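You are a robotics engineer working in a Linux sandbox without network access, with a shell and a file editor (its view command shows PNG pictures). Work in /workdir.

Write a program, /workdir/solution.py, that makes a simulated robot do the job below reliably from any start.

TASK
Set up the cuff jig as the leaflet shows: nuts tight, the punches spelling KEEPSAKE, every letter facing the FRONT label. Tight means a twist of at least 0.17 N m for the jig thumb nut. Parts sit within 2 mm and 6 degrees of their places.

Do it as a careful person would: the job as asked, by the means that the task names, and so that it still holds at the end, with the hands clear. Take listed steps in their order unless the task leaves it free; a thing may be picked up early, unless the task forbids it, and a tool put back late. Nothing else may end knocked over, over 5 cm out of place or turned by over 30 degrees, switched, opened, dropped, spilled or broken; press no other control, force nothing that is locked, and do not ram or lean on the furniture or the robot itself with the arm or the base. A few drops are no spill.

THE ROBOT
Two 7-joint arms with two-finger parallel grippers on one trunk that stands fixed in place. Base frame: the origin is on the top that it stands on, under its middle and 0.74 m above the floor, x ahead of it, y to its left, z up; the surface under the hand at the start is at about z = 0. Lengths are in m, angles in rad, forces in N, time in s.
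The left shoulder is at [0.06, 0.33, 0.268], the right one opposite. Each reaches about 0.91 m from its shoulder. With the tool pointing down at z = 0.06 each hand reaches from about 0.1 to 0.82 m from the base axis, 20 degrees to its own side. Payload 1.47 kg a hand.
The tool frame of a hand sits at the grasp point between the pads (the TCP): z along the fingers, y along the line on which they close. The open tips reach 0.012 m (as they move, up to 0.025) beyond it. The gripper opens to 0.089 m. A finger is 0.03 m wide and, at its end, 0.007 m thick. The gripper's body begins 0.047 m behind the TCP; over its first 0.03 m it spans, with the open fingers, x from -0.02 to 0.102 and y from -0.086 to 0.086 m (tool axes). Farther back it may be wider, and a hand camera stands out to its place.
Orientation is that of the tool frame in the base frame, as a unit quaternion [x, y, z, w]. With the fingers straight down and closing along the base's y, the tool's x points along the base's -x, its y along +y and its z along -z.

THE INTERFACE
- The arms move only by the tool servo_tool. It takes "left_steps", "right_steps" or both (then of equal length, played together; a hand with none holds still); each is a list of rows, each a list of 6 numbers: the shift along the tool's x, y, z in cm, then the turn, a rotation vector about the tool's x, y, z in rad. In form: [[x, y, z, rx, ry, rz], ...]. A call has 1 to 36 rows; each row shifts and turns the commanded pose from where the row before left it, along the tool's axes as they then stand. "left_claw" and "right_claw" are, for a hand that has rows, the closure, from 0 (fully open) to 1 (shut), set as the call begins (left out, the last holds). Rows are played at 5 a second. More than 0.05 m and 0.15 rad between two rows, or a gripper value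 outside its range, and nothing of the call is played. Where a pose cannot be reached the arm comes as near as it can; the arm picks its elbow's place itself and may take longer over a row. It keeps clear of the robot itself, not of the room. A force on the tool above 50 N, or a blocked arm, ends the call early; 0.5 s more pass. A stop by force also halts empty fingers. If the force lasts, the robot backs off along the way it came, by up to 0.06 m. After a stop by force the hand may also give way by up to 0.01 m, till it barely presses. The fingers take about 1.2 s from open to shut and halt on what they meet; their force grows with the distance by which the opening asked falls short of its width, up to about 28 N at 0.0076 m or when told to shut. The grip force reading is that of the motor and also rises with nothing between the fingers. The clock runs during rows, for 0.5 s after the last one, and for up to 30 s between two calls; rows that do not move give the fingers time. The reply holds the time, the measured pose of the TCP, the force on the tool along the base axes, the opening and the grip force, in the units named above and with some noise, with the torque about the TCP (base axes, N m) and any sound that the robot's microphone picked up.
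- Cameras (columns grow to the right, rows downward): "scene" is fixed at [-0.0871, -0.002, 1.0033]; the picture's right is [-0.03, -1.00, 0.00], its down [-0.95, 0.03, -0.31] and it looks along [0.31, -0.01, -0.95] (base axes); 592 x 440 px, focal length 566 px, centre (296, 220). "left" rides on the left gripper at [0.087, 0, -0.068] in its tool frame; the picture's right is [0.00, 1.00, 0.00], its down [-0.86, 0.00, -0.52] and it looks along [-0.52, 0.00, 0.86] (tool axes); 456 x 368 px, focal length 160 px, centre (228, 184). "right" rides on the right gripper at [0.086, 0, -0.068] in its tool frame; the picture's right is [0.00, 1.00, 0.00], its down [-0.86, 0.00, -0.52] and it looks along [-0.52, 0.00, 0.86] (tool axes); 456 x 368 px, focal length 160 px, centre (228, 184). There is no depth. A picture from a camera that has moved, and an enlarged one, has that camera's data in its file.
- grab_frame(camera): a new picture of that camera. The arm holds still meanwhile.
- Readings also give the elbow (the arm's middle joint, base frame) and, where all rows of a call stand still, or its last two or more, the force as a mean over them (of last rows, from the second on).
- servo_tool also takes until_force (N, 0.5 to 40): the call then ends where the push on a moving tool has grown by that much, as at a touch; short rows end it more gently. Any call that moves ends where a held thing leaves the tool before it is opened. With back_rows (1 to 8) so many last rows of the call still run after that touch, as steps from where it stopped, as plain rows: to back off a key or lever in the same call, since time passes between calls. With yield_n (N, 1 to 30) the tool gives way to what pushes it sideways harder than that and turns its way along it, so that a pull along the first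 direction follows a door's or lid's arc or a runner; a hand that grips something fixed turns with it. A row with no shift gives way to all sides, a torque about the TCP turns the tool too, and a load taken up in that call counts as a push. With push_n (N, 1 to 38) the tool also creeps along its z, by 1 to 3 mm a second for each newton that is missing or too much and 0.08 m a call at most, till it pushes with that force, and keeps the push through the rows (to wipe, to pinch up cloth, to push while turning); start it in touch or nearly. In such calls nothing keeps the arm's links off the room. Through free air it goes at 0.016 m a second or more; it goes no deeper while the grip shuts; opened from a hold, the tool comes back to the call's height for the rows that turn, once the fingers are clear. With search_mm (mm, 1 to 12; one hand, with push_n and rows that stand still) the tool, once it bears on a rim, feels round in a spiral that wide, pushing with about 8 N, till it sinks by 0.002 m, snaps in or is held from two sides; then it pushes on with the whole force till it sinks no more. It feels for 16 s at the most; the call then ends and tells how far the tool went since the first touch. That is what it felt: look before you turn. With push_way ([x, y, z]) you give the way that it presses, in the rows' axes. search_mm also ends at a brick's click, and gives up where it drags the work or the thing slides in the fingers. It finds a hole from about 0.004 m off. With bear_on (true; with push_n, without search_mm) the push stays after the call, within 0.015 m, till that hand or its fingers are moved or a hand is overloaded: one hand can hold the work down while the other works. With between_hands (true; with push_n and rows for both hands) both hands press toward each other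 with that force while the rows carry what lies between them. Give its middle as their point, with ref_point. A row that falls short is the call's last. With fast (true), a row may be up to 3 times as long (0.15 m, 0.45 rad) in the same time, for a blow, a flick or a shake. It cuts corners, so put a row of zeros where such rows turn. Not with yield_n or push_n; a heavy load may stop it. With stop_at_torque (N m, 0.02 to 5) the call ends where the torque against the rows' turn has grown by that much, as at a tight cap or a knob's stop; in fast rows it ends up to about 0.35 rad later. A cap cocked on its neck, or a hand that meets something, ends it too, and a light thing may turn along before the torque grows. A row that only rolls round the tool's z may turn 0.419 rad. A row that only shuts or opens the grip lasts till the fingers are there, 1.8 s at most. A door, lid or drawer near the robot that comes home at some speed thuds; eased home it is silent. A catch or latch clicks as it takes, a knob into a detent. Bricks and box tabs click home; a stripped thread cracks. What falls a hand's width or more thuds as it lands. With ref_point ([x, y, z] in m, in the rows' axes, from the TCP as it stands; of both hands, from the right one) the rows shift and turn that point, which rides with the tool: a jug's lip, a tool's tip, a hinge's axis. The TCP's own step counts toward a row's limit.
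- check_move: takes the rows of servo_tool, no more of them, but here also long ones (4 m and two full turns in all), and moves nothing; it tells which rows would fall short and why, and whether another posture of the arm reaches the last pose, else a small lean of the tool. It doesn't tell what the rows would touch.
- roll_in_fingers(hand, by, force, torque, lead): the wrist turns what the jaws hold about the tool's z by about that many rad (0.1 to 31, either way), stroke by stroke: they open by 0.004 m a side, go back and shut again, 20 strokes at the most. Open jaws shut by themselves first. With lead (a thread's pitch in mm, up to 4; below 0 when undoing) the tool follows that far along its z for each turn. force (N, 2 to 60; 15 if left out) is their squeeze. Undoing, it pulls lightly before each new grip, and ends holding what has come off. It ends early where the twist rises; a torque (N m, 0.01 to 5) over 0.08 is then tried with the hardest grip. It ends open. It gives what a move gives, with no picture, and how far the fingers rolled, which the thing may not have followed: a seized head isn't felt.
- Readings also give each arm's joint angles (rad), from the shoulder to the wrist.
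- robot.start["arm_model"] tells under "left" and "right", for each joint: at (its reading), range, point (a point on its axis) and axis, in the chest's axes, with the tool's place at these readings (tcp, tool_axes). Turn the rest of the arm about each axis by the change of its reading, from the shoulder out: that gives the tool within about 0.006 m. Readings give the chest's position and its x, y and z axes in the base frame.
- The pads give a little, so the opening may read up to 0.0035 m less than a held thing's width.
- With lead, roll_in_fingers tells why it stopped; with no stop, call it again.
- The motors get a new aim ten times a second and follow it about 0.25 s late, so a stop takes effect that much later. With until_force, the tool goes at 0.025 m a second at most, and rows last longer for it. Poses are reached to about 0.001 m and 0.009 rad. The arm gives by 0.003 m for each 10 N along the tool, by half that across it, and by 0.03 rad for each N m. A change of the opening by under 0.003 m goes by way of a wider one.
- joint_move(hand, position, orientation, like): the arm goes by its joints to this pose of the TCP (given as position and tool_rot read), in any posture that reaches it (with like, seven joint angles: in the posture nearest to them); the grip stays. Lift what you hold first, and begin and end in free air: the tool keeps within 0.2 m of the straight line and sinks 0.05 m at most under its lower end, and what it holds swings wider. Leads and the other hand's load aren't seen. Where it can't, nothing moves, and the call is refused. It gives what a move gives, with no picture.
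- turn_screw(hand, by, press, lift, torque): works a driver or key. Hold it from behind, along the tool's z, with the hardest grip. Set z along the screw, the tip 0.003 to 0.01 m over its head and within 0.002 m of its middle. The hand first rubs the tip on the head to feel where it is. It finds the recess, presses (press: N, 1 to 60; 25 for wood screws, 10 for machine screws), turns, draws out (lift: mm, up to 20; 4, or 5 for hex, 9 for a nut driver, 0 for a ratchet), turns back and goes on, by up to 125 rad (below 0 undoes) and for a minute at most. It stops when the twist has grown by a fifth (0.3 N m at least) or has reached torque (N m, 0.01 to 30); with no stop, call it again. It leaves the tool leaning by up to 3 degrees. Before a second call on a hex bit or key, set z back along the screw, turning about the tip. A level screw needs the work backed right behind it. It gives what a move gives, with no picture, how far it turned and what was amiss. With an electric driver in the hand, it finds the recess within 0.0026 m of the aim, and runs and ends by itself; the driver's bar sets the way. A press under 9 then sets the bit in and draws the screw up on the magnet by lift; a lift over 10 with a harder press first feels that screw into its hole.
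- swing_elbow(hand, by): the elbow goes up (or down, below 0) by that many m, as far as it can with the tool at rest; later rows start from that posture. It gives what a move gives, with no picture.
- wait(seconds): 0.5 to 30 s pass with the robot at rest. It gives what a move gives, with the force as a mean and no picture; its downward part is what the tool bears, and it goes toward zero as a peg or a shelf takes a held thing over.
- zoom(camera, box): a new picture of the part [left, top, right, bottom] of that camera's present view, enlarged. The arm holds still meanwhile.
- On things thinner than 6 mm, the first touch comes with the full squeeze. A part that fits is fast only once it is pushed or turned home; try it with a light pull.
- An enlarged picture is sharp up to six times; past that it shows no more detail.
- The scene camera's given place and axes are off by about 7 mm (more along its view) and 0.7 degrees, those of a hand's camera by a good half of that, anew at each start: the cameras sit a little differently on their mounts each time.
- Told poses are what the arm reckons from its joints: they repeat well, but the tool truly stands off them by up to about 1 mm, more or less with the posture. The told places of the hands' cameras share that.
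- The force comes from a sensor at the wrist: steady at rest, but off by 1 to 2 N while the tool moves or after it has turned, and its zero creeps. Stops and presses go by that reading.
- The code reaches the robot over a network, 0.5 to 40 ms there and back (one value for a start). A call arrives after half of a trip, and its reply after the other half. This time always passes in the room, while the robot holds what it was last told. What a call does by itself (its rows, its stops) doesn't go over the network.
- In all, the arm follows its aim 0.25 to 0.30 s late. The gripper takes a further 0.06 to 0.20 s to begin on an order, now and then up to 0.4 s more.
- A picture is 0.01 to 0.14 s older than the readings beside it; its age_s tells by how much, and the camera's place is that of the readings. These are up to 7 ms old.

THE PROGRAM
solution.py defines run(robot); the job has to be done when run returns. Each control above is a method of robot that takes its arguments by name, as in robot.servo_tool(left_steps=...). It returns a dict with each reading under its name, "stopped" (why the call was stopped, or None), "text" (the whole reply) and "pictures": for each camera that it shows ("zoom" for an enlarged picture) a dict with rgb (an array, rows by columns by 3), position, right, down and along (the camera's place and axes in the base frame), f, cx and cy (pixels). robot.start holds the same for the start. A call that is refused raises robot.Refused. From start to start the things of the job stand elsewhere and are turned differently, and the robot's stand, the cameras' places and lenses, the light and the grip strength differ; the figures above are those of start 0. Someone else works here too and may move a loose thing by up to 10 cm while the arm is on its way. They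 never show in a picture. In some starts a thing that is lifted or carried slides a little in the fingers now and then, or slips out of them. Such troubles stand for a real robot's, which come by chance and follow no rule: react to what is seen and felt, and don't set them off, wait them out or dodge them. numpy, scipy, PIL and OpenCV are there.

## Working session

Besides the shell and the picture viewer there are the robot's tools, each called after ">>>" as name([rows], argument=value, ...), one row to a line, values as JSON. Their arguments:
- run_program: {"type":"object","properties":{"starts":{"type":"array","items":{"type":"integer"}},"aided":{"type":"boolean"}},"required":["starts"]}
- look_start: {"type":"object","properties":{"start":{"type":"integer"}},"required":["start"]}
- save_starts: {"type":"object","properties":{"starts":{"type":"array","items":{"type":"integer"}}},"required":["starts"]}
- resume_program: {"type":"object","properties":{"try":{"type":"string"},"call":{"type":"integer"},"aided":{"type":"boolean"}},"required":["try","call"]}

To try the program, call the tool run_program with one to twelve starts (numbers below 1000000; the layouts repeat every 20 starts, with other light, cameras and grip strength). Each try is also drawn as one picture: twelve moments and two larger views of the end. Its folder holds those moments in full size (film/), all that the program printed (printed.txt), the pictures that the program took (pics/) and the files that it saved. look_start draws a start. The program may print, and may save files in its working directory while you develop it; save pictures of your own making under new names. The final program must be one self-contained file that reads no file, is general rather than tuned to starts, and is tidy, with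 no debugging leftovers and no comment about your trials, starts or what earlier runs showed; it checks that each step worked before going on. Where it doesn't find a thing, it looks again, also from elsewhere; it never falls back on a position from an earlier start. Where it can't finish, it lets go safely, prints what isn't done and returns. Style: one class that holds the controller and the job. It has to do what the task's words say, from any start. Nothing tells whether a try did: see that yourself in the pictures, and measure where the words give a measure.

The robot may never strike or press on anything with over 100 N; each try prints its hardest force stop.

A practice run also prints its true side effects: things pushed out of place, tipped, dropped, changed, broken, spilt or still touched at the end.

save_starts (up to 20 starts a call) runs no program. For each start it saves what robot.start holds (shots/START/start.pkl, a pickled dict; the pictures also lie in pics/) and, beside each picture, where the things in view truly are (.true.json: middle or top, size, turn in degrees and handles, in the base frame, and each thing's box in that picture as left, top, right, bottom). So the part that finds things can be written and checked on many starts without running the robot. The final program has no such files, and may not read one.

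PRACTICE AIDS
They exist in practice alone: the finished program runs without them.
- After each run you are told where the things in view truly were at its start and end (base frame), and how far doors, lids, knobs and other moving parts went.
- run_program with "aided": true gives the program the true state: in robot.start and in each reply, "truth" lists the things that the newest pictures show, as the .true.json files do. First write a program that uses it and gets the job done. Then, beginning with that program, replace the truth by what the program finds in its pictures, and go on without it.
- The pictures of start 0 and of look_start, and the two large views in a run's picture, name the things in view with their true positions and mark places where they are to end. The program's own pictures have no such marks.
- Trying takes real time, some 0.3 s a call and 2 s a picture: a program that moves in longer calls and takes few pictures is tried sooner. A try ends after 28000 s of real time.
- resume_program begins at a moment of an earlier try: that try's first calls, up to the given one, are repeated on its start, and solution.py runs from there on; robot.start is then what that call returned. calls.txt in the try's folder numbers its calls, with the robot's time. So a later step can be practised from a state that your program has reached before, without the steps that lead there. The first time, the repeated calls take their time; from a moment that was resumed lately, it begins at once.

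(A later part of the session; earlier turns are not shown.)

```bash
cd /workdir && sed -n 430,850p src/d_job.py
```

```text
        """Find the punches that stand in the rack and share them out by their letters."""
        stands = sorted(self.rack.pose @ RACK_STANDS, key=lambda stand: apart(stand, self.jig.pose)[0])
        for turn in (0, 40, -40):
            ends, unread = placed(np.array(stands), np.outer(SIDES, UP * 35)).reshape(-1, 3), []
            yaws = self.bearing(ends.mean(0)) + turn - np.array([300, 180, 60])
            shots = [self.photograph(ends) for _ in self.views(ends.mean(0), yaws)]
            for stand in stands if shots else []:
                poses, scores = climb(PUNCH, np.array([stand] * 8), shots, np.array([2, 2, 0.3, 4, 4, 3]))
                pose, quality = fit([(PUNCH, np.eye(4))], poses[scores.argmax()], shots, scene=self.scene(), reach=1)
                letter, pose = read_punch(pose, shots, self.scene())
                takers = [punch for punch in self.punches if punch.letter == letter and punch.pose is None]
                if quality > 0.45 and takers:
                    takers[0].pose = pose
                else:
                    unread.append(stand)
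            if not unread:
                return
            stands = unread

    def survey(self):
        """With the jig found, balance the colours on the grey mat round it, and find everything else."""
        self.floor = self.jig.pose[2, 3]
        ring = placed(self.jig.pose, loop(square(0, 125, 50, 0))[:, :3])
        shot = self.photograph(ring)
        mat = np.median(shot.rgb[cell(shot, project(shot, ring[in_sight(shot, ring, self.scene())]))], 0)
        self.grey = mat / mat.mean()
        self.find_front()
        shots = next(self.overviews(), [])
        self.map_table(shots)
        self.locate(self.rack, shots)
        self.read_rack()
        for part in (self.bar, *self.nuts, self.blank):
            self.locate(part, shots)

    # ------------------------------------------------------------ planning

    def destinations(self, part):
        """(base, poses in its frame) that a part may be taken to: its seat, else places to regrasp it."""
        yield part.base, part.seat @ part.shape.alike
        heights = self.relief(3, part)
        if part.shape is PUNCH:
            mouths = (self.rack.pose @ RACK_STANDS)[:, :3, 3]
            empty = RACK_STANDS[heights[map_cell(mouths)] < self.floor + 26]
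            yield self.rack, (empty[:, None] @ QUARTER_TURNS).reshape(-1, 4, 4)
        room = self.free_mat(heights)
        spots = frame(np.pad(np.argwhere(room[::8, ::8] > 25) * 8 + MAP_CORNER, ((0, 0), (0, 1))))
        spots = spots[distinct(spots, room[map_cell(spots[:, :3, 3])], 4, 70, 360)]
        for stances in part.shape.stances:
            foot = placed(stances[0], part.shape.points)[:, 2].min()
            poses = spots[:, None, None] @ yawed(np.arange(0, 360, 45))[:, None] @ raised(stances, self.floor - foot)
            poses = poses.reshape(-1, 4, 4)
            yield None, poses[room[map_cell(placed(poses, part.shape.points[::7]))].min(1) > 8]

    def free_mat(self, heights):
        """Map of how far the bare, empty mat reaches round each place."""
        return np.minimum(self.room, cv2.distanceTransform(np.uint8(heights < self.floor + 1.5), cv2.DIST_L2, 3))

    def grasp_judge(self, part, gap):
        """A function that prices the risk of a tool pose at the part: infinite if it is not possible."""
        tight, easy, wide = self.relief(int(gap > 3), part), self.relief(3, part), self.relief(7, part, 76)

        def price(tool, width):
            fingers, body = hand_skin(width + 3 * (part.shape is BLANK), gap)
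            way = np.array([backed(tool, distance) for distance in (0, 12, 30)])
            if headroom(tight, way, fingers) < -1.6 or headroom(wide, way, body) < 3:
                return np.inf
            spare = min(self.posture(tool)[1], self.posture(raised(tool, 80))[1])
            if spare < 0.05:
                return np.inf
            failures = sum(np.all(np.less(apart(tool, pose), (12, 20))) for pose in self.blocked_poses)
            return (headroom(easy, way, fingers) < 0) + 8 * max(0, 0.2 - spare) + 4 * failures
        return price

    def plan(self, part, gap, held=None):
        """The cheapest grasp and destination for a part, or None; a held grasp is kept to set it aside."""
        shape, price = part.shape, self.grasp_judge(part, gap)
        corners = np.vstack([corners_of(box) for box in hand_boxes(70)[6:]] + [square(0, 16, 5, fingertip(70))])

        def leaning(tools):
            tilt = np.degrees(np.arccos(-tools[..., 2, 2].clip(-1, 1)))
            bottom = (tools[..., 2, :3] @ corners.T).min(-1) + tools[..., 2, 3]
            return np.where((tilt < 92) & (bottom > 0) & (abs(tools[..., 2, 1]) < 0.72), (tilt / 25) ** 2, np.inf)

        grasps, widths = (held.grasp[None], [held.width]) if held else (shape.grasps, shape.widths)
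        first_cost = np.zeros(1) if held else shape.costs + leaning(part.pose @ grasps)
        pick_price = cache(lambda index: 0 if held else price(part.pose @ grasps[index], widths[index]))
        usable = np.flatnonzero(np.isfinite(first_cost))
        for base, places in islice(self.destinations(part), bool(held), None):
            goals = base.pose @ places if base else places
            costs = first_cost[usable] + leaning(goals[:, None] @ grasps[usable])
            best, least = None, 30.0
            for goal, index in zip(*np.unravel_index(np.argsort(costs, axis=None), costs.shape)):
                cost, index = costs[goal, index], usable[index]
                if cost >= least:
                    break
                cost += pick_price(index)
                if cost < least:
                    tool = goals[goal] @ grasps[index]
                    cost += price(tool, widths[index])
                if cost < least and not base:
                    # A part that is set down to be regrasped needs room for a hand that leans the other way.
                    middle = frame(goals[goal, :3, 3])
                    cost += min(price(middle @ yawed(180) @ inv(middle) @ tool, widths[index]), 5)
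                if cost < least:
                    view = placed(raised(goals[goal], shape.entry + 4), corners_of(shape.bounds))
                    cost += 3 * screened(view, (raised(tool, shape.entry) @ MOUNT)[:3, 3], self.scene(part)).mean()
                if cost < least:
                    best = Record(grasp=grasps[index], width=widths[index], gap=gap, base=base, place=places[goal])
                    least = cost
            if best:
                return best
        return None

    def plan_drag(self, part):
        """A tool pose with shut fingers on a lying part and a shift that draws it into the open, or None."""
        if part.pose[2, 3] > self.floor + 24:
            return None
        points, price = placed(part.pose, part.shape.points), self.grasp_judge(part, 0)
        maps = [self.relief(margin, part) for margin in (0, 8, 16, 24)]
        fingers = hand_skin(0, 0)[0]

        def crowding(shift):
            way = [(maps[0], points + share * shift) for share in (0.25, 0.5, 0.75, 1)]
            end = [(heights, points + shift) for heights in maps]
            return (10 * sum(np.mean(heights[map_cell(at)] > at[:, 2] + 3) for heights, at in way)
                    + sum(np.mean(abs(heights[map_cell(at)] - self.floor) > 3) for heights, at in end))

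        own = np.zeros(MAP_SIZE, np.float32)
        np.maximum.at(own, map_cell(points), points[:, 2])
        own = cv2.dilate(own, np.ones((3, 3)))
        spots = points[distinct(frame(points), -norm(points - part.pose[:3, 3], axis=1), 25, 8, 360)]
        for shift in sorted(circle(0, 35, 0)[::3, :3], key=crowding)[:6]:
            for spot, yaw in product(spots, range(0, 360, 15)):
                tool = downward(spot, self.bearing(spot) - 180 + yaw)
                tool = raised(tool, -headroom(own, tool, fingers))
                if price(tool, 0) < 4 and price(frame(shift) @ tool, 0) < 4:
                    return tool, shift
        return None

    # ------------------------------------------------------------ handling

    def holds(self, plan):
        return abs(self.opening - plan.width + 1) < 3.5

    def approach(self, tool, opening):
        """Bring the hand a little above a pose, with the fingers at an opening; True if it got there."""
        above = backed(tool, 32)
        if not self.travel(above):
            return False
        self.grip(opening)
        return self.ease(above) and apart(self.tool, above)[0] < 4

    def let_go(self, plan):
        self.grip(plan.width + 2 * plan.gap)
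        self.load = self.load[:0]
        self.servo([backed(self.tool, 35)], pace=15)

    def drag(self, tool, shift):
        """Draw a part that can't be gripped where it lies into the open, under the finger tips."""
        self.blocked_poses.append(tool)
        if self.approach(tool, 0):
            if not self.servo([raised(tool, -5)], pace=4, until_force=4):
                self.servo([frame(shift) @ self.tool], pace=3, push_n=6)
            self.servo([raised(self.tool, 35)], pace=15)

    def pick(self, part, plan):
        """Grip a part, after a last look at it from close by; True if it is in the fingers."""
        tool = part.pose @ plan.grasp
        if not self.approach(tool, plan.width + 2 * plan.gap):
            self.blocked_poses.append(tool)
            return False
        pose = self.track(part, self.close_ups(part.shape, [part.pose]))
        if pose is None:
            return False
        if part.shape is BAR and chamfer_evidence(pose, [self.photograph(pose[None, :3, 3], 20)]) < -20:
            part.pose = pose @ frame(turn=[180, 0, 0])
            return False
        part.pose, tool = pose, raised(pose @ plan.grasp, -1.5 * (part.shape is BLANK))
        self.settle(backed(tool, 24), plan.gap / 4)
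        touched = not self.servo([tool], pace=4, until_force=4)
        if apart(self.tool, tool)[0] < 4.5:
            # A flat blank is only caught if the finger tips stay pressed on what it lies on.
            press = {"push_n": 5} if part.shape is BLANK and (touched or pose[2, 3] < self.floor + 4) else {}
            if press:
                self.servo([self.tool] * 5, **press)
            plan.grasp = inv(pose) @ raised(tool, self.tool[2, 3] - tool[2, 3])
            self.servo([self.tool] * 4, 0, **press)
            if self.holds(plan):
                return True
        self.blocked_poses.append(tool)
        self.let_go(plan)
        return False

    def carry(self, part, plan):
        """Bring a held part over its destination."""
        self.load = placed(inv(plan.grasp), part.shape.points)
        goal = target(plan) @ plan.grasp
        over = raised(goal, part.shape.entry + 14)
        if self.holds(plan) and self.servo(self.route(goal, 14)[::3], pace=20) and self.tool[2, 3] > over[2, 3]:
            self.ease(over)

    def sight(self, part, plan):
        """The grasp as the part now sits in the fingers, and the pose of its destination if that is seen."""
        shape, place = part.shape, target(plan)
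        shots = self.close_ups(shape, [self.tool @ inv(plan.grasp), raised(place, shape.entry / 2)])
        tool = shots[0].tool
        pose = fit_held(part, tool @ inv(plan.grasp), shots, self.scene())
        if max(apart(pose, tool @ inv(plan.grasp))) > 2.5:
            plan.grasp = inv(pose) @ tool
        if plan.base:
            base = self.track(plan.base, shots, [(shape, pose)])
            place = None if base is None else base @ plan.place
        return inv(pose) @ tool, place

    def lower(self, goal, shape):
        """Feel the way down to a goal; returns how far above it the tool was stopped."""
        gap = self.tool[2, 3] - goal[2, 3]
        for _ in range(4):
            self.servo([raised(self.tool, -gap - 2)], pace=1 + shape.entry / 15, until_force=4)
            before, gap = gap, self.tool[2, 3] - goal[2, 3]
            if gap < shape.short or gap > min(shape.entry - 2, before - 2):
                break
        if (shape is NUT or shape is BAR) and shape.short <= gap < shape.entry + 2:
            self.servo([self.tool] * 2, push_n=6, search_mm=3, push_way=(-self.tool[2, :3]).tolist())
        return self.tool[2, 3] - goal[2, 3]

    def put(self, part, plan):
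        """Take a held part to its destination and set it down; returns its pose if it went all the way."""
        shape, may_check, jammed = part.shape, bool(plan.base), False
        self.carry(part, plan)
        for _ in range(9):
            if not self.holds(plan):
                break
            grasp, place = self.sight(part, plan)
            if may_check and (place is None or jammed):
                self.locate(plan.base.base or plan.base)
                self.carry(part, plan)
                may_check = False
                continue
            if self.grasp_judge(part, 2)(target(plan) @ plan.grasp, plan.width) == np.inf:
                break
            place = target(plan) if place is None else place
            goal = place @ grasp
            hover = raised(goal, shape.entry + 4 if plan.base else 6)
            far = apart(self.tool, hover)[0] > 3
            self.settle(hover, 1.0 if far or shape is PUNCH else 0.4)
            if not far and self.holds(plan):
                jammed = self.lower(goal, shape) >= shape.short
                if not jammed:
                    return place
                self.servo([hover], pace=10)
        return None

    def lay_down(self):
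        """Lower whatever is held onto the freest part of the mat."""
        room = self.free_mat(self.relief(3))
        goal = self.tool
        goal[:2, 3] = np.unravel_index(room.argmax(), room.shape) + MAP_CORNER
        if room.any():
            self.servo(self.route(goal, 20)[::3], pace=20)
        self.servo([raised(self.tool, -self.tool[2, 3])], pace=4, until_force=4)

    def move(self, part, plan):
        """Take a part to its destination, or else set it aside; True if it was set down, not lost."""
        in_hole = part.shape is PUNCH and abs(part.pose[2, 2]) > 0.96
        lift = 28 * part.pose[:3, 2] * np.sign(part.pose[2, 2]) if in_hole else 8 * UP
        self.servo([frame(lift) @ self.tool], pace=10)
        part.pose = None
        place = self.put(part, plan)
        if place is None and self.holds(plan):
            aside = self.plan(part, plan.gap, plan)
            place, plan = aside and self.put(part, aside), aside or plan
        if place is None and self.holds(plan):
            self.lay_down()
        lost = self.tool @ inv(plan.grasp)
        part.pose = raised(lost, self.floor + 20 - lost[2, 3]) if place is None else place
        self.let_go(plan)
        return place is not None

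    def seated(self, part):
        """Whether the part's last seen pose is its seat, where studs, stops or a slot leave it hardly any play."""
        off = inv(part.base.pose @ part.seat) @ part.pose
        aside, height, turn = norm(off[:2, 3]), off[2, 3], apart(off, part.shape.alike)[1].min()
        if part.shape is NUT:
            return aside < 2.5 and -9 < height < 3 and off[2, 2] > 0.99
        if part.shape is PUNCH:
            return aside < 3 and -4 < height < 2.5 and turn < 15
        return aside < 2.2 and -4 < height + abs(off[2, 0]) * part.shape.bounds[0, 1] < 1.8 and turn < 6

    def check_seat(self, part):
        """Note whether a part is mounted; a punch's slot then tells its pose better than pictures do."""
        part.mounted = self.seated(part)
        if part.mounted and part.shape is PUNCH:
            part.pose = part.base.pose @ part.seat

    def fetch(self, part):
        """Move a part once, with the right arm if that can get at it; False if it was lost on the way."""
        for hand in ("right", "left"):
            self.use(hand)
            plan = self.plan(part, 4.5) or self.plan(part, 2)
            if plan:
                return not self.pick(part, plan) or self.move(part, plan)
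            pull = self.plan_drag(part)
            if pull:
                self.drag(*pull)
                return True
        raise RuntimeError(f"the {part.name} lies where the hands can't get at it")

    def glimpsed(self, punch):
        """Whether a picture from where the hand is shows a punch and its letter at the expected pose."""
        shots = self.close_ups(PUNCH, [punch.pose])
        pose = self.track(punch, shots)
        return pose is not None and lettering(pose, shots, self.scene(punch))[punch.letter][1] > 0.7

    def mount(self, part):
        """Make one move that brings a part towards its seat, and see what came of it."""
        if part.pose is None:
            self.locate(part)
        kept = self.fetch(part)
        if not (part.shape is PUNCH and self.seated(part) and self.glimpsed(part)):
            self.grip(89)
            self.locate(self.rack if self.racked(part) else self.jig)
            self.locate(part)
            if not kept:
                self.review()
        self.check_seat(part)

    def wrench(self, nut, jig):
        """Tool pose on the axis of a nut's stud, with the pads round the nut's rim."""
        stud = (jig @ nut.seat)[:3, 3]
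        return downward([*stud[:2], nut.pose[2, 3] - 3 + fingertip(24)], self.bearing(stud) - 180)

    def screw(self, tool):
        """Roll the nut under the tool down its 1 mm thread until the twist is reached; True if it was."""
        self.settle(raised(tool, 14))
        self.servo([tool], pace=3, until_force=5)
        lowest = placed(self.bar.pose, BAR.points)[:, 2].max() + fingertip(24) + 3.5
        for _ in range(5):
            if apart(self.tool, tool)[0] > 4:
                break
            self.state = self.robot.roll_in_fingers(hand=self.hand, by=31, lead=1.0, torque=TWIST)
            if "torque" in (self.state["stopped"] or ""):
                return True
            tool[:3, :3] = downward(UP, np.degrees(np.arctan2(-self.tool[0, 1], self.tool[1, 1])))[:3, :3]
            tool[2, 3] = max(tool[2, 3] - self.state["fingers rolled"] / (2 * np.pi), lowest)
            self.settle(tool, 1.2)
        return False

    def tighten(self, nut):
        """Run a nut down and tighten it, with an arm that has room to turn there."""
        self.use("right" if norm((nut.pose[:3, 3] - self.shoulders["right"])[:2]) > 222 else "left")
        if self.approach(self.wrench(nut, self.jig.pose), 36):
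            jig = self.track(self.jig, [self.photograph(nut.pose[None, :3, 3], 50)])
            if jig is not None:
                nut.tight = self.screw(self.wrench(nut, jig))
                self.grip(36)
                self.servo([raised(self.tool, 35)], pace=15)
        self.grip(89)
        nut.mounted = False
        self.review()
        on_top = self.jig.pose @ nut.seat
        nut.pose = raised(on_top, -6 * nut.tight)
        self.locate(nut)
        self.check_seat(nut)
        nut.tight = nut.tight and nut.mounted and nut.pose[2, 3] < on_top[2, 3] - 3.5

    def loose_parts(self):
        """The mounted parts that could still leave their seats."""
        covers = {self.blank.name: [self.bar], self.bar.name: self.nuts}
        return [part for part in self.assembly(self.jig)[1:] if not part.tight
                and all(apart(cover.pose, self.jig.pose @ cover.seat)[0] > 40 for cover in covers.get(part.name, ()))]

    def review(self):
        """Look at the jig again, and at whether the parts on it are still in their seats."""
        self.grip(89)
        self.locate(self.jig)
        parts, poses = self.loose_parts(), [self.jig.pose, raised(self.jig.pose, 35)]
        shots = [shot for _ in self.views(poses[1][:3, 3]) for shot in self.close_ups(JIG, poses)] if parts else []
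        for part in parts:
            pose = self.recognise(part, [part.pose], shots)
            part.pose = part.pose if pose is None else pose
            if pose is None or not self.seated(part):
                self.locate(part)
            self.check_seat(part)

    # ------------------------------------------------------------ the job

    def open_steps(self):
        """(action, part) for all that is still to do, in the leaflet's order."""
        return ([(self.mount, part) for part in (self.blank, self.bar, *self.nuts) if not part.mounted]
                + [(self.tighten, nut) for nut in self.nuts if not nut.tight]
                + [(self.mount, punch) for punch in self.punches if not punch.mounted])

    def run(self):
        try:
            self.use("right")
            self.survey()
            self.work()
        except (RuntimeError, self.robot.Refused) as trouble:
            print(f"Stopped: {trouble}. Not done:",
                  ", ".join(f"{action.__name__} {part.name}" for action, part in self.open_steps()))
            if len(self.load):
                self.lay_down()
                self.grip(self.opening + 10)
        self.withdraw()

    def work(self):
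        while self.open_steps():
            action, part = self.open_steps()[0]
            part.tries += 1
            if part.tries > 20:
                raise RuntimeError(f"too many tries with the {part.name}")
            action(part)
            if not self.open_steps():
                self.review()


def run(robot):
    CuffJigJob(robot).run()
```

```bash
cd /workdir && cat src/b_vis.py
```

```text
# ---------------------------------------------------------------- pictures

DIRECTIONS = 12


def make_shot(picture, tool, mount, opening, grey):
    """A picture with its camera's pose, the log of its balanced colours and the hand's outline."""
    rgb = cv2.GaussianBlur(np.float32(picture["rgb"] / grey), (0, 0), 0.8)
    shot = Record(rgb=rgb, log=np.log(rgb + 12), tool=tool, camera=tool @ mount, opening=opening,
                  f=picture["f"], centre=np.array([picture["cx"], picture["cy"]]) - 0.5, maps={})
    shot.clear = np.pad(np.ones(rgb.shape[:2], np.uint8)[3:-3, 3:-3], 3)
    for box in hand_boxes(opening)[:7]:
        mask(shot, corners_of(box + [[-1, 1], [0, 0], [0, 1]]))
    return shot


def mask(shot, points):
    """Mark what lies behind points that ride with the tool as hidden; returns the shot."""
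    if len(points):
        outline = project(shot, placed(shot.tool, points))
        cv2.fillConvexPoly(shot.clear, cv2.convexHull(np.int32(outline.clip(-9999, 9999))), 0)
    return shot


def project(shot, points):
    seen = (points - shot.camera[:3, 3]) @ shot.camera[:3, :3]
    return shot.f * seen[..., :2] / seen[..., 2:].clip(5) + shot.centre


def rays(shot, pixels):
    flat = (pixels - shot.centre) / shot.f
    return unit(np.concatenate([flat, np.ones_like(flat[..., :1])], -1) @ shot.camera[:3, :3].T)


def on_level(shot, pixels, height):
    eye, ray = shot.camera[:3, 3], rays(shot, pixels)
    return eye + ray * (height - eye[2]) / ray[..., 2:].clip(max=-0.05)


def cell(shot, pixels):
    """Row and column indices; what lies outside the picture gets its border."""
    rows, columns = shot.clear.shape
    index = np.rint(pixels).clip(0, [columns - 1, rows - 1]).astype(int)
    return index[..., 1], index[..., 0]


def sample(image, pixels):
    return cv2.remap(image, np.float32(pixels), None, cv2.INTER_LINEAR, borderMode=cv2.BORDER_REPLICATE)


def in_sight(shot, points, scene):
    """Which points are in the picture and hidden neither by the hand nor by a (shape, pose)."""
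    return (shot.clear[cell(shot, project(shot, points))] > 0) & ~screened(points, shot.camera[:3, 3], scene)


def ramp(value, low, high):
    return ((value - low) / (high - low)).clip(0, 1)


def colour_map(shot, colour):
    """How well each pixel suits a material, from 0 to 1."""
    if colour not in shot.maps:
        red, green, blue = np.moveaxis(shot.log, -1, 0)
        warm, yellow = red - green, green - blue
        if colour == "dark":
            size = int(26 * shot.f / shot.camera[2, 3]) | 1
            disc = cv2.getStructuringElement(cv2.MORPH_RECT, (size, size))
            fit = ramp(cv2.morphologyEx(red.copy(), cv2.MORPH_BLACKHAT, disc), 0.1, 0.4) * ramp(warm, -0.3, -0.2)
        else:
            glare = ramp(shot.rgb[..., 1] / max(shot.rgb[..., 1].max(), 170), 0.7, 0.85)
            fit = {"steel": ramp(abs(red - blue), 0.45, 0.3),
                   "wood": ramp(yellow, 0.15, 0.3) * ramp(warm, 0.45, 0.35),
                   "blue": ramp(warm, -0.15, -0.35),
                   "brass": ramp(yellow - warm, 0.3, 0.5) * ramp(warm, -0.2, -0.1),
                   "copper": np.maximum(ramp(warm - yellow / 2, 0.04, 0.14) * ramp(yellow, -0.05, 0.05), 0.7 * glare),
                   }[colour]
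        shot.maps[colour] = fit * shot.clear
    return shot.maps[colour]


def edge_map(shot):
    """For each direction, how near each pixel is to an edge that runs that way."""
    if "edges" not in shot.maps:
        smooth = cv2.GaussianBlur(shot.log, (0, 0), 0.7) * 1000
        dx, dy = (cv2.Sobel(smooth, -1, i, 1 - i, scale=1 / 8) for i in (1, 0))
        size = np.hypot(dx, dy)
        floor = max(16, 2.5 * np.median(size.max(2)))
        edge = cv2.Canny(np.int16(dx), np.int16(dy), floor, 2 * floor, L2gradient=True) > 0
        angle = np.arctan2((2 * dx * dy).sum(2), (dx * dx - dy * dy).sum(2)) / 2 + np.pi / 2
        layers = []
        for way in np.arange(DIRECTIONS) * np.pi / DIRECTIONS:
            match = edge & (abs(np.sin(angle - way)) < 0.28)
            layers.append(cv2.distanceTransform(np.uint8(~match), cv2.DIST_L2, 3))
        shot.maps["edges"] = 1 / (1 + (np.array(layers) / max(2, 0.8 * shot.f / shot.camera[2, 3])) ** 2)
    return shot.maps["edges"]


def outline_of(shape):
    """Few edge samples of a shape's main body, each with the normals of its two faces."""
    rows = []
    for a, b in edges_of(shape.boxes[0]) if len(shape.boxes) else []:
        normals = [axis * np.sign(a - shape.boxes[0].mean(1)) for axis in np.eye(3)[a == b]]
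        if norm(b - a) > 5:
            rows += [np.r_[row, *normals] for row in line(a, b, np.sqrt(norm(b - a)) * 1.3)]
    for x, radius, low, high in shape.rounds if shape is NUT else []:
        for z, side in ((low, -1), (high, 1)):
            rows += [np.r_[row, UP * side, row[4], -row[3], 0] for row in circle(x, radius, z)[::2]]
    return np.array(rows)


def tint(shape, poses, shots):
    """Colour fit along the middle of a shape, less that on its worse side, for a stack of poses."""
    size = np.ptp(shape.bounds, axis=1)
    middle = shape.boxes[0].mean(1) if len(shape.boxes) else np.zeros(3)
    core = placed(poses, middle + np.outer(np.linspace(-0.4, 0.4, 7), np.diag(size)[size.argmax()]))
    fit, count = 0, 1
    for shot in shots:
        aside = unit(np.cross(core[:, -1] - core[:, 0], core[:, 3] - shot.camera[:3, 3])) * (0.7 * size[1] + 3)
        where = cell(shot, project(shot, core + np.multiply.outer([0, -1, 1], aside[:, None])))
        fit = fit + colour_map(shot, shape.colour)[where].sum(-1)
        count = count + shot.clear[where].sum(-1)
    inside, *beside = fit / count
    return inside if shape is JIG else (inside - 0.5 * np.max(beside, 0)).clip(0)


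def coppery(pose, shot):
    """The share of a blank at this pose that shows copper's own colour rather than glare."""
    red, green, blue = shot.log[cell(shot, project(shot, placed(pose, line([-75, 0, 1], [75, 0, 1])[:, :3])))].T
    return np.mean((red - green - (green - blue) / 2 > 0.07) & (green - blue > 0.1))


def rate(shape, poses, shots):
    """Rough agreement of a stack of poses with the pictures, from 0 to 1."""
    rows = outline_of(shape)
    fit, count = 0, 0
    for shot in shots:
        seen = inv(shot.camera) @ poses
        points = placed(seen, rows[:, :3])
        way, first, second = (rows[:, i:i + 3] @ seen[:, :3, :3].swapaxes(1, 2) for i in (3, 6, 9))
        first, second = (first * points).sum(-1) < 0, (second * points).sum(-1) < 0
        weight = (first ^ second) + 0.4 * (first & second)
        flat = points[..., :2] / points[..., 2:].clip(5)
        way = way[..., :2] - flat * way[..., 2:]
        layer = np.rint(np.arctan2(way[..., 1], way[..., 0]) / np.pi * DIRECTIONS).astype(int) % DIRECTIONS
        where = cell(shot, flat * shot.f + shot.centre)
        fit = fit + (weight * np.where(shot.clear[where], edge_map(shot)[(layer, *where)], 0.35)).sum(1)
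        count = count + weight.sum(1)
    return fit / count * (0.5 + 0.5 * tint(shape, poses, shots))


def segments(shot, colour):
    """End pixels of the straight edges that border on a material."""
    found = [np.zeros((0, 2, 2))]
    for channel in (0, 2):
        image = np.uint8(ramp(shot.log[..., channel], 2.8, 5.6) * 255)
        lines = cv2.createLineSegmentDetector(quant=1.0).detect(image)[0]
        if lines is not None:
            found.append(lines.reshape(-1, 2, 2))
    ends = np.concatenate(found)
    near = cv2.dilate(colour_map(shot, colour), np.ones((7, 7)))
    ends = ends[near[cell(shot, ends.mean(1))] > 0.4]
    return ends[np.argsort(-norm(ends[:, 1] - ends[:, 0], axis=1))[:120]]


def edge_guesses(shape, shots, floor):
    """Poses that put a long edge of a boxy shape on a straight edge in the pictures."""
    size = np.ptp(shape.boxes[0], axis=1)
    found = [(shot, segments(shot, shape.colour)) for shot in shots]
    lines = [on_level(shot, ends, floor + size.min()) for shot, ends in found]
    for (one, ends), (other, others) in combinations(found, 2):
        eye, ray, sight = one.camera[:3, 3], rays(one, ends), rays(other, others)
        normal = unit(np.cross(sight[:, 0], sight[:, 1]))
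        depth = (normal @ (other.camera[:3, 3] - eye))[:, None, None] / (np.einsum("jk,iek->jie", normal, ray) + 1e-9)
        points = eye + depth[..., None] * ray
        miss = norm(project(other, points.mean(2)) - others.mean(1)[:, None], axis=-1)
        lines.append(points[miss < 0.4 * norm(others[:, 1] - others[:, 0], axis=1)[:, None]])
    lines = np.concatenate(lines)
    share = norm(lines[:, 1] - lines[:, 0], axis=1) / size.max()
    sound = (share > 0.3) & (share < 1.2) & (abs(lines[..., 2] - floor - 55) < 70).all(1)
    lines = lines[sound][np.argsort(abs(share[sound] - 1))[:250]]
    lines = np.concatenate([lines, lines[:, ::-1]])
    if not len(lines):
        return np.zeros((0, 4, 4))
    rails = [edge for edge in edges_of(shape.boxes[0]) if norm(edge[1] - edge[0]) > size.max() - 1]
    rails = np.array([rails[0], rails[0][::-1]] if shape is PUNCH else rails)
    rolls = range(0, 360, 15) if size[1] < 1.5 * size.min() else (-20, 0, 20) if shape is BLANK else [0]
    rolls = frame(turn=np.outer(rolls, [1, 0, 0]))
    mates = (rolls[:, None] @ inv(along(rails[:, 0], rails[:, 1]))).reshape(-1, 4, 4)
    return (along(lines[:, 0], lines[:, 1])[:, None] @ mates).reshape(-1, 4, 4)


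def blob_guesses(shape, shots, floor):
    """Poses of a small round shape, at any lean and height, behind each patch of its colour."""
    leans = [lean * np.array([np.cos(a), np.sin(a), 0]) for lean in (45, 90, 135) for a in np.arange(12) * np.pi / 6]
    turns, places = frame(turn=leans + [[0, 0, 0], [180, 0, 0]]), [np.zeros((0, 3))]
    for shot in shots:
        patches = np.uint8(colour_map(shot, shape.colour) > 0.5)
        _, _, stats, middles = cv2.connectedComponentsWithStats(patches)
        area = stats[1:, cv2.CC_STAT_AREA] * (shot.camera[2, 3] / shot.f) ** 2
        for height in range(0, 80, 7) if len(shots) > 1 else [9]:
            places.append(on_level(shot, middles[1:][(area > 80) & (area < 1800)], floor + height))
    return (frame(np.vstack(places))[:, None] @ turns).reshape(-1, 4, 4)


def distinct(poses, scores, count, distance, angle):
    """Indices of the best poses that differ from each other."""
    order, kept = np.argsort(-scores), []
    while len(order) and len(kept) < count:
        kept.append(order[0])
        shift, turn = apart(poses[order[0]], poses[order])
        order = order[(shift > distance) | (turn > angle)]
    return kept


def nudged(poses, steps, axes):
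    """Poses shifted, and turned about their own origins, by steps given in the axes."""
    moved = frame(turn=steps[..., 3:] @ axes.T) @ poses
    moved[..., :3, 3] = poses[..., :3, 3] + steps[..., :3] @ axes.T
    return moved


def climb(shape, poses, shots, spread, axes=np.eye(3), tries=40, rounds=5):
    """Improve each pose by ever smaller random steps; returns poses and their scores."""
    random, rows = np.random.default_rng(0), np.arange(len(poses))
    for scale in 0.65 ** np.arange(rounds):
        steps = random.normal(size=(len(poses), tries, 6)) * spread * scale
        steps *= random.random(steps.shape) < 0.6
        steps[:, 0] = 0
        tried = nudged(poses[:, None], steps, axes)
        scores = rate(shape, tried.reshape(-1, 4, 4), shots).reshape(-1, tries)
        poses = tried[rows, scores.argmax(1)]
    return poses, scores.max(1)


def measure(shot, shape, pose, reach, scene=()):
    """Look across each visible edge of a shape, about reach mm far, for the edge in the picture."""
    eye = shot.camera[:3, 3]
    rows, own_eye = [shape.edges], placed(inv(pose), [eye])[0]
    for x, radius, low, high in shape.rounds:
        towards = own_eye[:2] - [x, 0]
        for side in SIDES:
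            angle = np.arctan2(towards[1], towards[0]) + side * np.arccos(min(radius / norm(towards), 1))
            foot = [x + radius * np.cos(angle), radius * np.sin(angle)]
            rows.append(line(foot + [low], foot + [high]))
    rows = np.vstack(rows)
    points, way = placed(pose, rows[:, :3]), rows[:, 3:] @ pose[:3, :3].T
    visible = in_sight(shot, points, [(shape, pose), *scene])
    visible &= norm(np.cross(unit(points - eye), way), axis=1) > 0.25
    points, way = points[visible], way[visible]
    if not len(points):
        return Record(points=points, normals=points, offsets=np.zeros(0), found=np.zeros(0, bool))
    pixels = project(shot, points)
    run = unit(project(shot, points + 0.1 * way) - pixels)
    across = run[:, ::-1] * [-1, 1]
    size = (points - eye) @ shot.camera[:3, 2] / shot.f
    width = max(reach / np.median(size), 1.5)
    steps = np.arange(-int(2.5 * width) - 2, int(2.5 * width) + 3)
    comb = pixels[:, None] + across[:, None] * steps[:, None]
    profile = np.mean([sample(shot.rgb, comb + k * run[:, None]) for k in range(-2, 3)], 0)
    slope, steps = norm(profile[:, 2:] - profile[:, :-2], axis=2), steps[2:-2]
    left, here, right = slope[:, :-2], slope[:, 1:-1], slope[:, 2:]
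    peak = (here >= left) & (here > right) & (here > 4 + 0.04 * profile[:, 2:-2].mean(2))
    best = np.arange(len(points)), (peak * np.sqrt(here) * np.exp(-0.5 * (steps / width) ** 2)).argmax(1)
    fine = 0.5 * (left - right)[best] / (left - 2 * here + right)[best].clip(max=-1e-6)
    normals = np.c_[across, -(across * (pixels - shot.centre)).sum(1) / shot.f] @ shot.camera[:3, :3].T
    return Record(points=points, normals=normals, offsets=(steps[best[1]] + fine.clip(-1, 1)) * size, found=peak[best])


def leverage(edges, origin, axes):
    """How a small shift and turn about the origin moves each measured edge."""
    return np.c_[edges.normals @ axes, np.radians(np.cross(edges.points - origin, edges.normals)) @ axes]


def robust_step(slopes, offsets, reach, leeway, so_far):
    """Least squares that discounts stray edges and keeps the total step near its leeway."""
    step, stiffness = np.zeros(len(so_far)), (max(reach, 0.6) / np.asarray(leeway, float)) ** 2
    for scale in np.geomspace(1, 0.35, 8) * reach:
        weight = 1 / (1 + ((offsets - slopes @ step) / scale) ** 2)
        step = np.linalg.solve(slopes.T @ (slopes * weight[:, None]) + np.diag(stiffness),
                               slopes.T @ (weight * offsets) - stiffness * so_far)
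    return step


def fit(members, pose, shots, leeway=(9, 9, 9, 9, 9, 9), axes=np.eye(3), scene=(), reach=2.0, anchor=None):
    """Fit a rigid group of (shape, pose in the group); returns its pose and the share of edges met.

    The leeway counts from the anchor, or else from the pose at which the fit begins.
    """
    anchor = pose if anchor is None else anchor
    total = np.r_[(pose - anchor)[:3, 3] @ axes, turn_of(pose @ inv(anchor)) @ axes]
    for reach in np.geomspace(reach, 0.4, 6):
        group = [(shape, pose @ place) for shape, place in members]
        edges = [measure(shot, *member, reach, [*group, *scene]) for shot in shots for member in group]
        found = np.concatenate([e.found for e in edges])
        slopes = np.vstack([leverage(e, pose[:3, 3], axes) for e in edges])[found]
        offsets = np.concatenate([e.offsets for e in edges])[found]
        step = robust_step(slopes, offsets, reach, leeway, total)
        pose, total = nudged(pose, step, axes), total + step
    return pose, np.sum(abs(offsets - slopes @ step) < 0.5) / max(len(found), 25)


def detect(shape, shots, floor, allowed=None, count=12):
    """The likeliest rough poses of a shape anywhere in the pictures, best first, with scores."""
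    poses = (blob_guesses if shape is NUT else edge_guesses)(shape, shots, floor)
    tints = tint(shape, poses, shots)
    poses = poses[np.argsort(-tints)[:min(12000, np.sum(tints > 0.25))]]
    poses = poses[allowed(poses)] if allowed and len(poses) else poses
    if not len(poses):
        return poses, np.zeros(0)
    scores = np.concatenate([rate(shape, poses[i:i + 2000], shots) for i in range(0, len(poses), 2000)])
    turn = np.degrees(3 / np.ptp(shape.bounds))
    spread = np.array([2, 2, 2, turn, turn, turn]) * ([1, 1, 0.5, 0, 0, 1] if len(shots) == 1 else 1)
    poses, scores = climb(shape, poses[distinct(poses, scores, 40, 3, 20)], shots, spread)
    scores = scores * allowed(poses) if allowed else scores
    best = [i for i in distinct(poses, scores, count, 3, 20) if scores[i] > 0.2]
    return poses[best], scores[best]


def fit_mount(shots, guesses, scene=()):
    """The camera's true place on the hand and the jig's pose, from views of the jig and the fingers."""
    corners = corners_of(JIG.boxes[0])
    wanted = [project(shot, placed(guess, corners)) for shot, guess in zip(shots, guesses)]

    def adopt(x):
        mount = nudged(MOUNT, x[:6], np.eye(3))
        for shot in shots:
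            shot.camera = shot.tool @ mount
        return mount, nudged(guesses[0], x[6:], np.eye(3))

    def misses(x):
        points = placed(adopt(x)[1], corners)
        return np.r_[np.ravel([project(shot, points) for shot in shots]) - np.ravel(wanted), x / leeway]

    leeway = np.array([4, 4, 4, 0.7, 0.7, 0.7, 20, 20, 20, 0.15, 0.15, 5])
    total = least_squares(misses, np.zeros(12)).x
    for reach in np.geomspace(2, 0.4, 10):
        (mount, jig), slopes, offsets = adopt(total), [], []
        for shot in shots:
            on_jig = measure(shot, JIG, jig, reach, [(shape, jig @ place) for shape, place in scene])
            whole = Record(**{**vars(shot), "clear": np.pad(np.ones_like(shot.clear)[3:-3, 3:-3], 3)})
            on_hand = measure(whole, finger_shape(shot.opening), shot.tool, 1.5 * reach)
            for edges, moves in ((on_jig, 1), (on_hand, 0)):
                slopes.append(np.c_[-leverage(edges, shot.camera[:3, 3], shot.tool[:3, :3]),
                                    moves * leverage(edges, jig[:3, 3], np.eye(3))][edges.found])
                offsets.append(edges.offsets[edges.found])
        total += robust_step(np.vstack(slopes), np.concatenate(offsets), reach, leeway, total)
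    return adopt(total)


def patch(shot, pose, half_x, half_y):
    """Brightness of a flat piece of surface seen square on, at 4 pixels a mm."""
    x, y = np.meshgrid(np.arange(-half_x, half_x + 0.1, 0.25), np.arange(half_y, -half_y - 0.1, -0.25))
    return sample(shot.rgb, project(shot, placed(pose, np.dstack([x, y, 0 * x])))).mean(2)


def chamfer_evidence(pose, shots):
    """Above zero if close pictures show the slots' chamfers on the +z side of a bar, below if on its -z."""
    evidence = 0
    for shot, side in product(shots, SIDES):
        face = pose @ frame(turn=[90 - 90 * side, 0, 0])
        offset = shot.camera[:3, 3] - face[:3, 3]
        if unit(offset) @ face[:3, 2] > 0.42 and norm(offset) < 0.35 * shot.f:
            edges = measure(shot, CHAMFERS, face, 0.3)
            evidence += side * np.sum((edges.found & (abs(edges.offsets) < 0.5)) - 0.5)
    return evidence


def glyph(strokes):
    image = np.zeros((35, 35), np.uint8)
    lines = [np.int32((np.reshape(stroke, (-1, 2)) * [4, -4] + 17) * 16) for stroke in strokes]
    return cv2.GaussianBlur(np.float32(cv2.polylines(image, lines, False, 255, 4, cv2.LINE_AA, 4)), (0, 0), 1.5)


GLYPHS = {
    "K": glyph([(-2, -2.8, -2, 2.8), (2, 2.8, -1.2, 0, 2.3, -2.8)]),
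    "E": glyph([(1.9, 2.75, -1.6, 2.75, -1.6, -2.75, 1.9, -2.75), (-1.6, 0.1, 1.6, 0.1)]),
    "P": glyph([(-1.7, -2.8, -1.7, 2.75, 1, 2.75, 2.1, 1.9, 2.1, 0.6, 1, -0.3, -1.7, -0.3)]),
    "S": glyph([(1.6, 2.5, 0, 2.9, -1.5, 2.3, -1.7, 1, 0, 0.1, 1.8, -0.9, 1.6, -2.3, 0, -2.9, -1.8, -2.4)]),
    "A": glyph([(-2.5, -2.8, 0, 2.8, 2.5, -2.8), (-1.7, -1.5, 1.7, -1.5)])}
LETTER_FACES = np.array([frame([0, 0, 35]), frame([0, -5, 25.8], [90, 0, 0]) @ np.diag([1.15, 1.15, 1, 1])])


def lettering(pose, shots, scene=()):
    """For each letter, the evidence that it is on a punch's head and on its -y side, and its best match."""
    evidence, best = np.zeros((2, len(GLYPHS)))
    for shot, face in product(shots, pose @ LETTER_FACES):
        facing = unit(shot.camera[:3, 3] - face[:3, 3]) @ face[:3, 2]
        if facing > 0.2 and in_sight(shot, placed(face, square(0, 1.5, 1.5, 0)), scene).all():
            seen = patch(shot, face, 5.25, 5.25)
            match = np.array([cv2.matchTemplate(seen, g, cv2.TM_CCOEFF_NORMED).max() for g in GLYPHS.values()])
            match *= ramp(seen[6:-6, 6:-6].std(), 1.5, 4)
            evidence, best = evidence + (match - 0.5).clip(0), np.maximum(best, match)
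    return dict(zip(GLYPHS, zip(evidence, best)))


def read_punch(pose, shots, scene=()):
    """A punch's letter, or None if in doubt, and its pose turned so that the lettered side is its -y."""
    readings = [(*found, letter, turned) for turned in pose @ QUARTER_TURNS
                for letter, found in lettering(turned, shots, scene).items()]
    (evidence, match, letter, turned), rival = sorted(readings, key=lambda reading: -reading[0])[:2]
    return letter if match > 0.7 and evidence > rival[0] + 0.12 else None, turned


def fit_held(part, expected, shots, scene):
    """The pose of a part in the fingers, where it may have slid down or, less likely, pivoted.

    The camera lies in the plane of the pads, so mainly letters and edges across that plane tell.
    """
    axes, members, leeway = shots[0].tool[:3, :3], [(part.shape, np.eye(4))], (0.8, 0.1, 0.8, 0.1, 1.2, 0.2)
    down = unit(axes[2, 1] * axes[:, 1] - UP)

    def merit(pose):
        evidence = 25 * min(lettering(pose, shots, scene)[part.letter][0], 0.22) if part.letter else 0
        for shot in shots:
            edges = measure(shot, part.shape, pose, 0.4, scene)
            telling = ramp(norm(edges.normals @ axes[:, ::2], axis=1), 0.05, 0.5)
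            evidence += telling @ (edges.found * ramp(abs(edges.offsets), 0.8, 0.3) - 0.4)
        shift = (pose - expected)[:3, 3]
        drop = max(shift @ down, 0)
        return evidence - 0.1 * drop - 1.5 * norm(np.r_[shift - drop * down, apart(pose, expected)[1]])

    def best(guesses):
        poses = [fit(members, pose, shots, leeway, axes, scene, 1, anchor)[0] for pose, anchor in guesses]
        return max(poses, key=merit)

    others, scores = climb(part.shape, np.array([expected] * 24), shots, np.array([6, 0, 6, 0, 8, 0]), axes)
    pose = best([(frame(drop * down) @ expected, None) for drop in range(0, 25, 2)]
                + list(product(others[distinct(others, scores, 4, 1.5, 3)], [None, expected])))
    nearby = [(frame(shift * axis) @ pose, None) for shift in (-2, 2) for axis in axes.T[::2]]
    return max(pose, best(nearby), key=merit)
```

```bash
cd /workdir && cat src/z_dev.py src/s_one.py mkres.py t15.py off.py sm.sh lg.sh ed.py
```

```text
# ================= development harness =================
import pickle, time, traceback, zlib
np.set_printoptions(precision=1, suppress=True, linewidth=200)
LOG = None
def six(T): return np.r_[T[:3, 3], turn_of(T)]
def ypr(T):
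    return np.r_[T[:3, 3], Rotation.from_matrix((T @ frame(turn=[0, 180, 0]))[:3, :3]).as_euler('ZYX', degrees=True)]
def log(*a):
    print(*a, file=LOG, flush=True)
class Recorder:
    def __init__(s, robot):
        s.r, s.start, s.Refused, s.n, s.truth = robot, robot.start, robot.Refused, 0, []
        s.f = open('rec.pkl', 'wb'); pickle.dump(robot.start, s.f)
    def __getattr__(s, name):
        def call(**kw):
            s.n += 1
            try: out = getattr(s.r, name)(**kw)
            except s.Refused as e:
                pickle.dump((name, kw, str(e)), s.f); log('   ', s.n, name, 'REFUSED', e, np.round(kw.get('position', 0), 3).tolist()); raise
            pickle.dump((name, kw, out), s.f); s.f.flush()
            if name != 'zoom':
                h = kw.get('hand') or [k for k in kw if k.endswith('_steps')][0][:-6]
                T = frame(1000 * np.array(out[h + '_position']), Rotation.from_quat(out[h + '_tool_rot']).as_rotvec(degrees=True))
                extra = {k: v for k, v in out.items() if k[:4] not in ('left', 'righ', 'ches', 'text', 'trut', 'pict', 'stop', 't')}
                log('     .', s.n, name[:5], h[0], 't', out['t'], ypr(T), 'w', round(1000 * out[h + '_gripper_width'], 1), 'F', out[h + '_force'], *(['T', out[h + '_torque'], 'q', out[h + '_joint angles']] if name[:4] == 'roll' or out['stopped'] else []), out['stopped'] or '', {k: v for k, v in extra.items() if k[:4] != 'head'} or '', 'SEARCH' if 'search_mm' in kw else '')
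            else: s.truth = out.get('truth') or []; log('     .', s.n, 'zoom')
            return out
        return call
NAMES = dict(steel='cuff jig', copper='copper cuff blank', blue='blue guide bar', brass='jig thumb nut', dark='cuff punch', wood='')
def err(job, shape, pose):
    c = [t for t in job.robot.truth if t['name'] == NAMES[shape.colour]]
    if not c or pose is None: return ''
    t = min(c, key=lambda t: norm(np.array(t['centre']) * 1000 - pose[:3, 3]))
    return 'ERR %s tilt %s/%.1f' % (pose[:3, 3] - np.array(t['centre']) * 1000 + UP * 33.5 * (shape is JIG), t['tilt'], np.degrees(np.arccos(min(1, pose[2, 2]))))
_fit = fit
QS = []
def fit(*a, **k):
    out = _fit(*a, **k); QS.append(round(float(out[1]), 2)); return out
_ce, _rp = chamfer_evidence, read_punch
def chamfer_evidence(*a):
    out = _ce(*a); QS.insert(0, ('chamfer', float(out))); return out
def read_punch(*a):
    out = _rp(*a); QS.insert(0, out[0]); return out
def show(v):
    if isinstance(v, np.ndarray): return six(v) if v.shape == (4, 4) else v if v.size < 8 else '..'
    if isinstance(v, Record): return v.name if hasattr(v, 'name') else ('grasp', six(v.grasp), v.base and v.base.name, six(v.place)) if hasattr(v, 'grasp') else '.'
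    if isinstance(v, (list, tuple)): return '[%d]' % len(v)
    return v
def hook(name):
    f = getattr(CuffJigJob, name)
    def g(self, *a, **k):
        big = name in ('mount', 'tighten', 'survey', 'locate', 'review')
        if name in ('mount', 'tighten'): pickle.dump(snapshot(self), open('snap_%d.pkl' % self.robot.n, 'wb'))
        if big: log('>>', name, *[show(v) for v in a[:1]], 'call', self.robot.n)
        del QS[:]; t = time.process_time()
        old = a[1].grasp if name == 'sight' else None
        out = f(self, *a, **k)
        more = ''
        if name in ('recognise', 'track'): more = err(self, a[0].shape, out)
        if name == 'sight': more = 'slid %s %s' % (six(inv(old) @ a[1].grasp @ inv(old)) * 0 + np.r_[inv(out[0])[:3, 3] - inv(old)[:3, 3], turn_of(inv(out[0]) @ old)], err(self, a[0].shape, self.tool @ inv(out[0])))
        if name == 'calibrate': more = '%s %s' % (self.mounts[self.hand][:3, 3] - MOUNT[:3, 3], err(self, JIG, self.jig.pose))
        if name == 'read_rack': more = [p.letter for p in self.punches if p.pose is not None]
        if name == 'seated': more = six(inv(a[0].base.pose @ a[0].seat) @ a[0].pose)
        if name == 'settle': more = np.r_[self.tool[:3, 3] - a[0][:3, 3], turn_of(self.tool @ inv(a[0]))]
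        if not big: log('  ', name, *[show(v) for v in a[:1] if name != 'settle'], '->', show(out), QS[:14] or '', more, 'cpu %.1f' % (time.process_time() - t))
        del QS[:]
        return out
    g.__name__ = name
    setattr(CuffJigJob, name, g)
def snapshot(job):
    return dict(hand=job.hand, mounts=job.mounts, grey=job.grey, floor=job.floor,
                maps=zlib.compress(pickle.dumps((np.uint16(job.ground.round()), np.uint8(job.room > 0)))),
                things=[(t.pose, t.mounted, t.tight) for t in [job.jig, job.rack, *job.parts]])
def restore(job, s):
    job.hand, job.mounts, job.grey, job.floor = s['hand'], s['mounts'], s['grey'], s['floor']
    g, r = pickle.loads(zlib.decompress(s['maps'])); job.ground = np.float32(g); job.room = cv2.distanceTransform(r, cv2.DIST_L2, 3)
    for t, v in zip([job.jig, job.rack, *job.parts], s['things']): t.pose, t.mounted, t.tight = v
for _n in 'mount tighten survey locate review recognise track sight calibrate read_rack seated glimpsed settle plan pick carry put lower screw find_front drag plan_drag lay_down'.split():
    if hasattr(CuffJigJob, _n): hook(_n)
def scenario(job):
    job.run()
def run(robot):
    global LOG
    LOG = open('log.txt', 'w')
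    for h in ('left', 'right'):
        if h not in robot.start.setdefault('pictures', {}): robot.start['pictures'][h] = robot.grab_frame(camera=h)['pictures'][h]
    job = CuffJigJob(Recorder(robot))
    try: scenario(job)
    except Exception: log(traceback.format_exc()); print(traceback.format_exc()[-600:])
    log('END', job.state['t'], [(p.name, p.mounted) for p in job.parts if not p.mounted], [n.tight for n in job.nuts])
def scenario(job):
    job.use("right"); job.survey()
    while not job.bar.mounted and job.robot.n < 400:
        action, part = job.open_steps()[0]; action(part)
import sys,base64,os
run,n,code=sys.argv[1:4]
b=base64.b64encode(open(f'runs/{run}/snap_{n}.pkl','rb').read())
open('src/s_res.py','w').write(f"import base64\ndef P(*v): return frame(v[:3], v[3:])\ndef scenario(job):\n    restore(job, pickle.loads(base64.b64decode({b!r})))\n"+''.join('    '+l+'\n' for l in code.split('\n')))
os.system('./build.sh dev src/s_res.py')
from off import *
for d in sorted(sum([glob.glob('runs/'+a) for a in sys.argv[1:]],[])):
    r=Run(d); j=r.job; c=[1000*np.array(t['centre']) for t in r.R[0][2]['truth'] if 'leaflet' in t['name']][0]; o=[]
    for n,(name,kw,out) in enumerate(r.R):
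        if name=='zoom' or isinstance(out,str) or n==0: continue
        for h in ('left','right'):
            j.hand=h; T,ax,pt=j.forward(np.array(out[h+'_joint angles'])); k=pt[:,0].argmax(); o.append((round(pt[k,0]-c[0]),n,h[0],k,pt[k].round().tolist()))
    print(d[5:],c[0],*sorted(o)[-1:])
r=Run('runs/029_start83'); j=r.job; j.hand='right'; T,ax,pt=j.forward(np.array(r.R[114][2]['right_joint angles'])); print(pt.round(), placed(inv(T),pt[4:]).round(), ax[4:]); print(placed(T,[[87,0,-68],[0,0,-150]]))
import pickle,glob,time,sys,os,zlib,re
exec(''.join(open('/workdir/src/'+f).read() for f in ('a_geo.py','b_vis.py','c_plan.py','d_job.py')))
exec(''.join(open('/workdir/dv.py').readlines()[2:]))
from rp import recs
_z=open('/workdir/src/z_dev.py').read()
exec(_z[_z.index('def snapshot'):_z.index('for _n in')])
OLD=int(os.environ.get('OLD',0))
def behind(p): return frame(1000*np.array(p['position']),Rotation.from_matrix(np.c_[p['right'],p['down'],p['along']]).as_rotvec(degrees=True))@inv(MOUNT)
class Run:
        s.path=path; s.R=recs(path); s.job=CuffJigJob(Record(start=s.R[0][2]))
        s.snaps=sorted(int(re.findall(r'snap_(\d+)',f)[0]) for f in glob.glob(path+'/snap_*.pkl'))
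        if s.snaps: s.at(s.snaps[-1])
    def at(s,n):
        k=max([m for m in s.snaps if m<=n] or s.snaps[:1]); restore(s.job,pickle.load(open(f'{s.path}/snap_{k}.pkl','rb')))
        s.job.state=s.state(n); return s.job
    def state(s,n):
        while s.R[n][0]=='zoom' or isinstance(s.R[n][2],str): n-=1
        return s.R[n][2]
    def shot(s,n):
        name,kw,out=s.R[n]; j=s.job; h=kw['camera']; p=out['pictures']['zoom']
        T=behind(p); T[:3,3]=1000*np.array(s.state(n)[h+'_position']) if not OLD else T[:3,3]+1000*np.array(s.R[0][2][h+'_position'])-behind(s.R[0][2]['pictures'][h])[:3,3]; t=make_shot(p,T,j.mounts[h],1000*s.state(n)[h+'_gripper_width'],j.grey); t.truth=out.get('truth'); t.n=n; return t
    def shots(s,a,b): return [s.shot(n) for n in range(a,b+1) if s.R[n][0]=='zoom']
def P(*v): return frame(v[:3],v[3:])
#!/bin/sh
# sm.sh run... : one-line summary of steps and anomalies
for r in "$@"; do echo "== $r: $(grep -E '^>> (mount|tighten)' /workdir/runs/$r/log.txt | sed -E 's/>> mount //; s/>> tighten /T-/; s/ call /@/; s/punch /p/; s/ \(.\)//; s/ nut//; s/guide //' | tr '\n' ' ') $(grep '^END' /workdir/runs/$r/log.txt | cut -c1-60)"
grep -n -E '(pick|glimpsed|screw|seated) .*-> False|(put|recognise|track|plan|sight) .*-> None|drag|lay_down|REFUSED|Error' /workdir/runs/$r/log.txt | sed -E 's/ cpu [0-9.]+//; s/ +/ /g' | cut -c1-${W:-130} | head -${N:-12}; done
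#!/bin/sh
# lg.sh run from-pattern [to-pattern] : condensed log
sed -n "/$2/,/${3:-^END}/p" /workdir/runs/$1/log.txt | grep -v -E "zoom$" | sed -E 's/ cpu [0-9.]+//; s/ +/ /g; s/array//g; s/\{.head pan, tilt.: \[[^]]*\]//; s/ T \[[^]]*\] q \[[^]]*\]//; s/stopped in row ([0-9]+) \(([a-z]+) hand\): the force on the tool changed.*/TOUCH \1/'
def sub(path, old, new, count=1):
    s=open(path).read(); assert s.count(old)>=1,(path,old); open(path,'w').write(s.replace(old,new,count))
def cut(path, a, b, new):
    s=open(path).read(); i=s.index(a); j=s.index(b,i) if b else len(s); open(path,'w').write(s[:i]+new+s[j:])
A,B,C,D,Z=['/workdir/src/'+f for f in ('a_geo.py','b_vis.py','c_plan.py','d_job.py','z_dev.py')]
```

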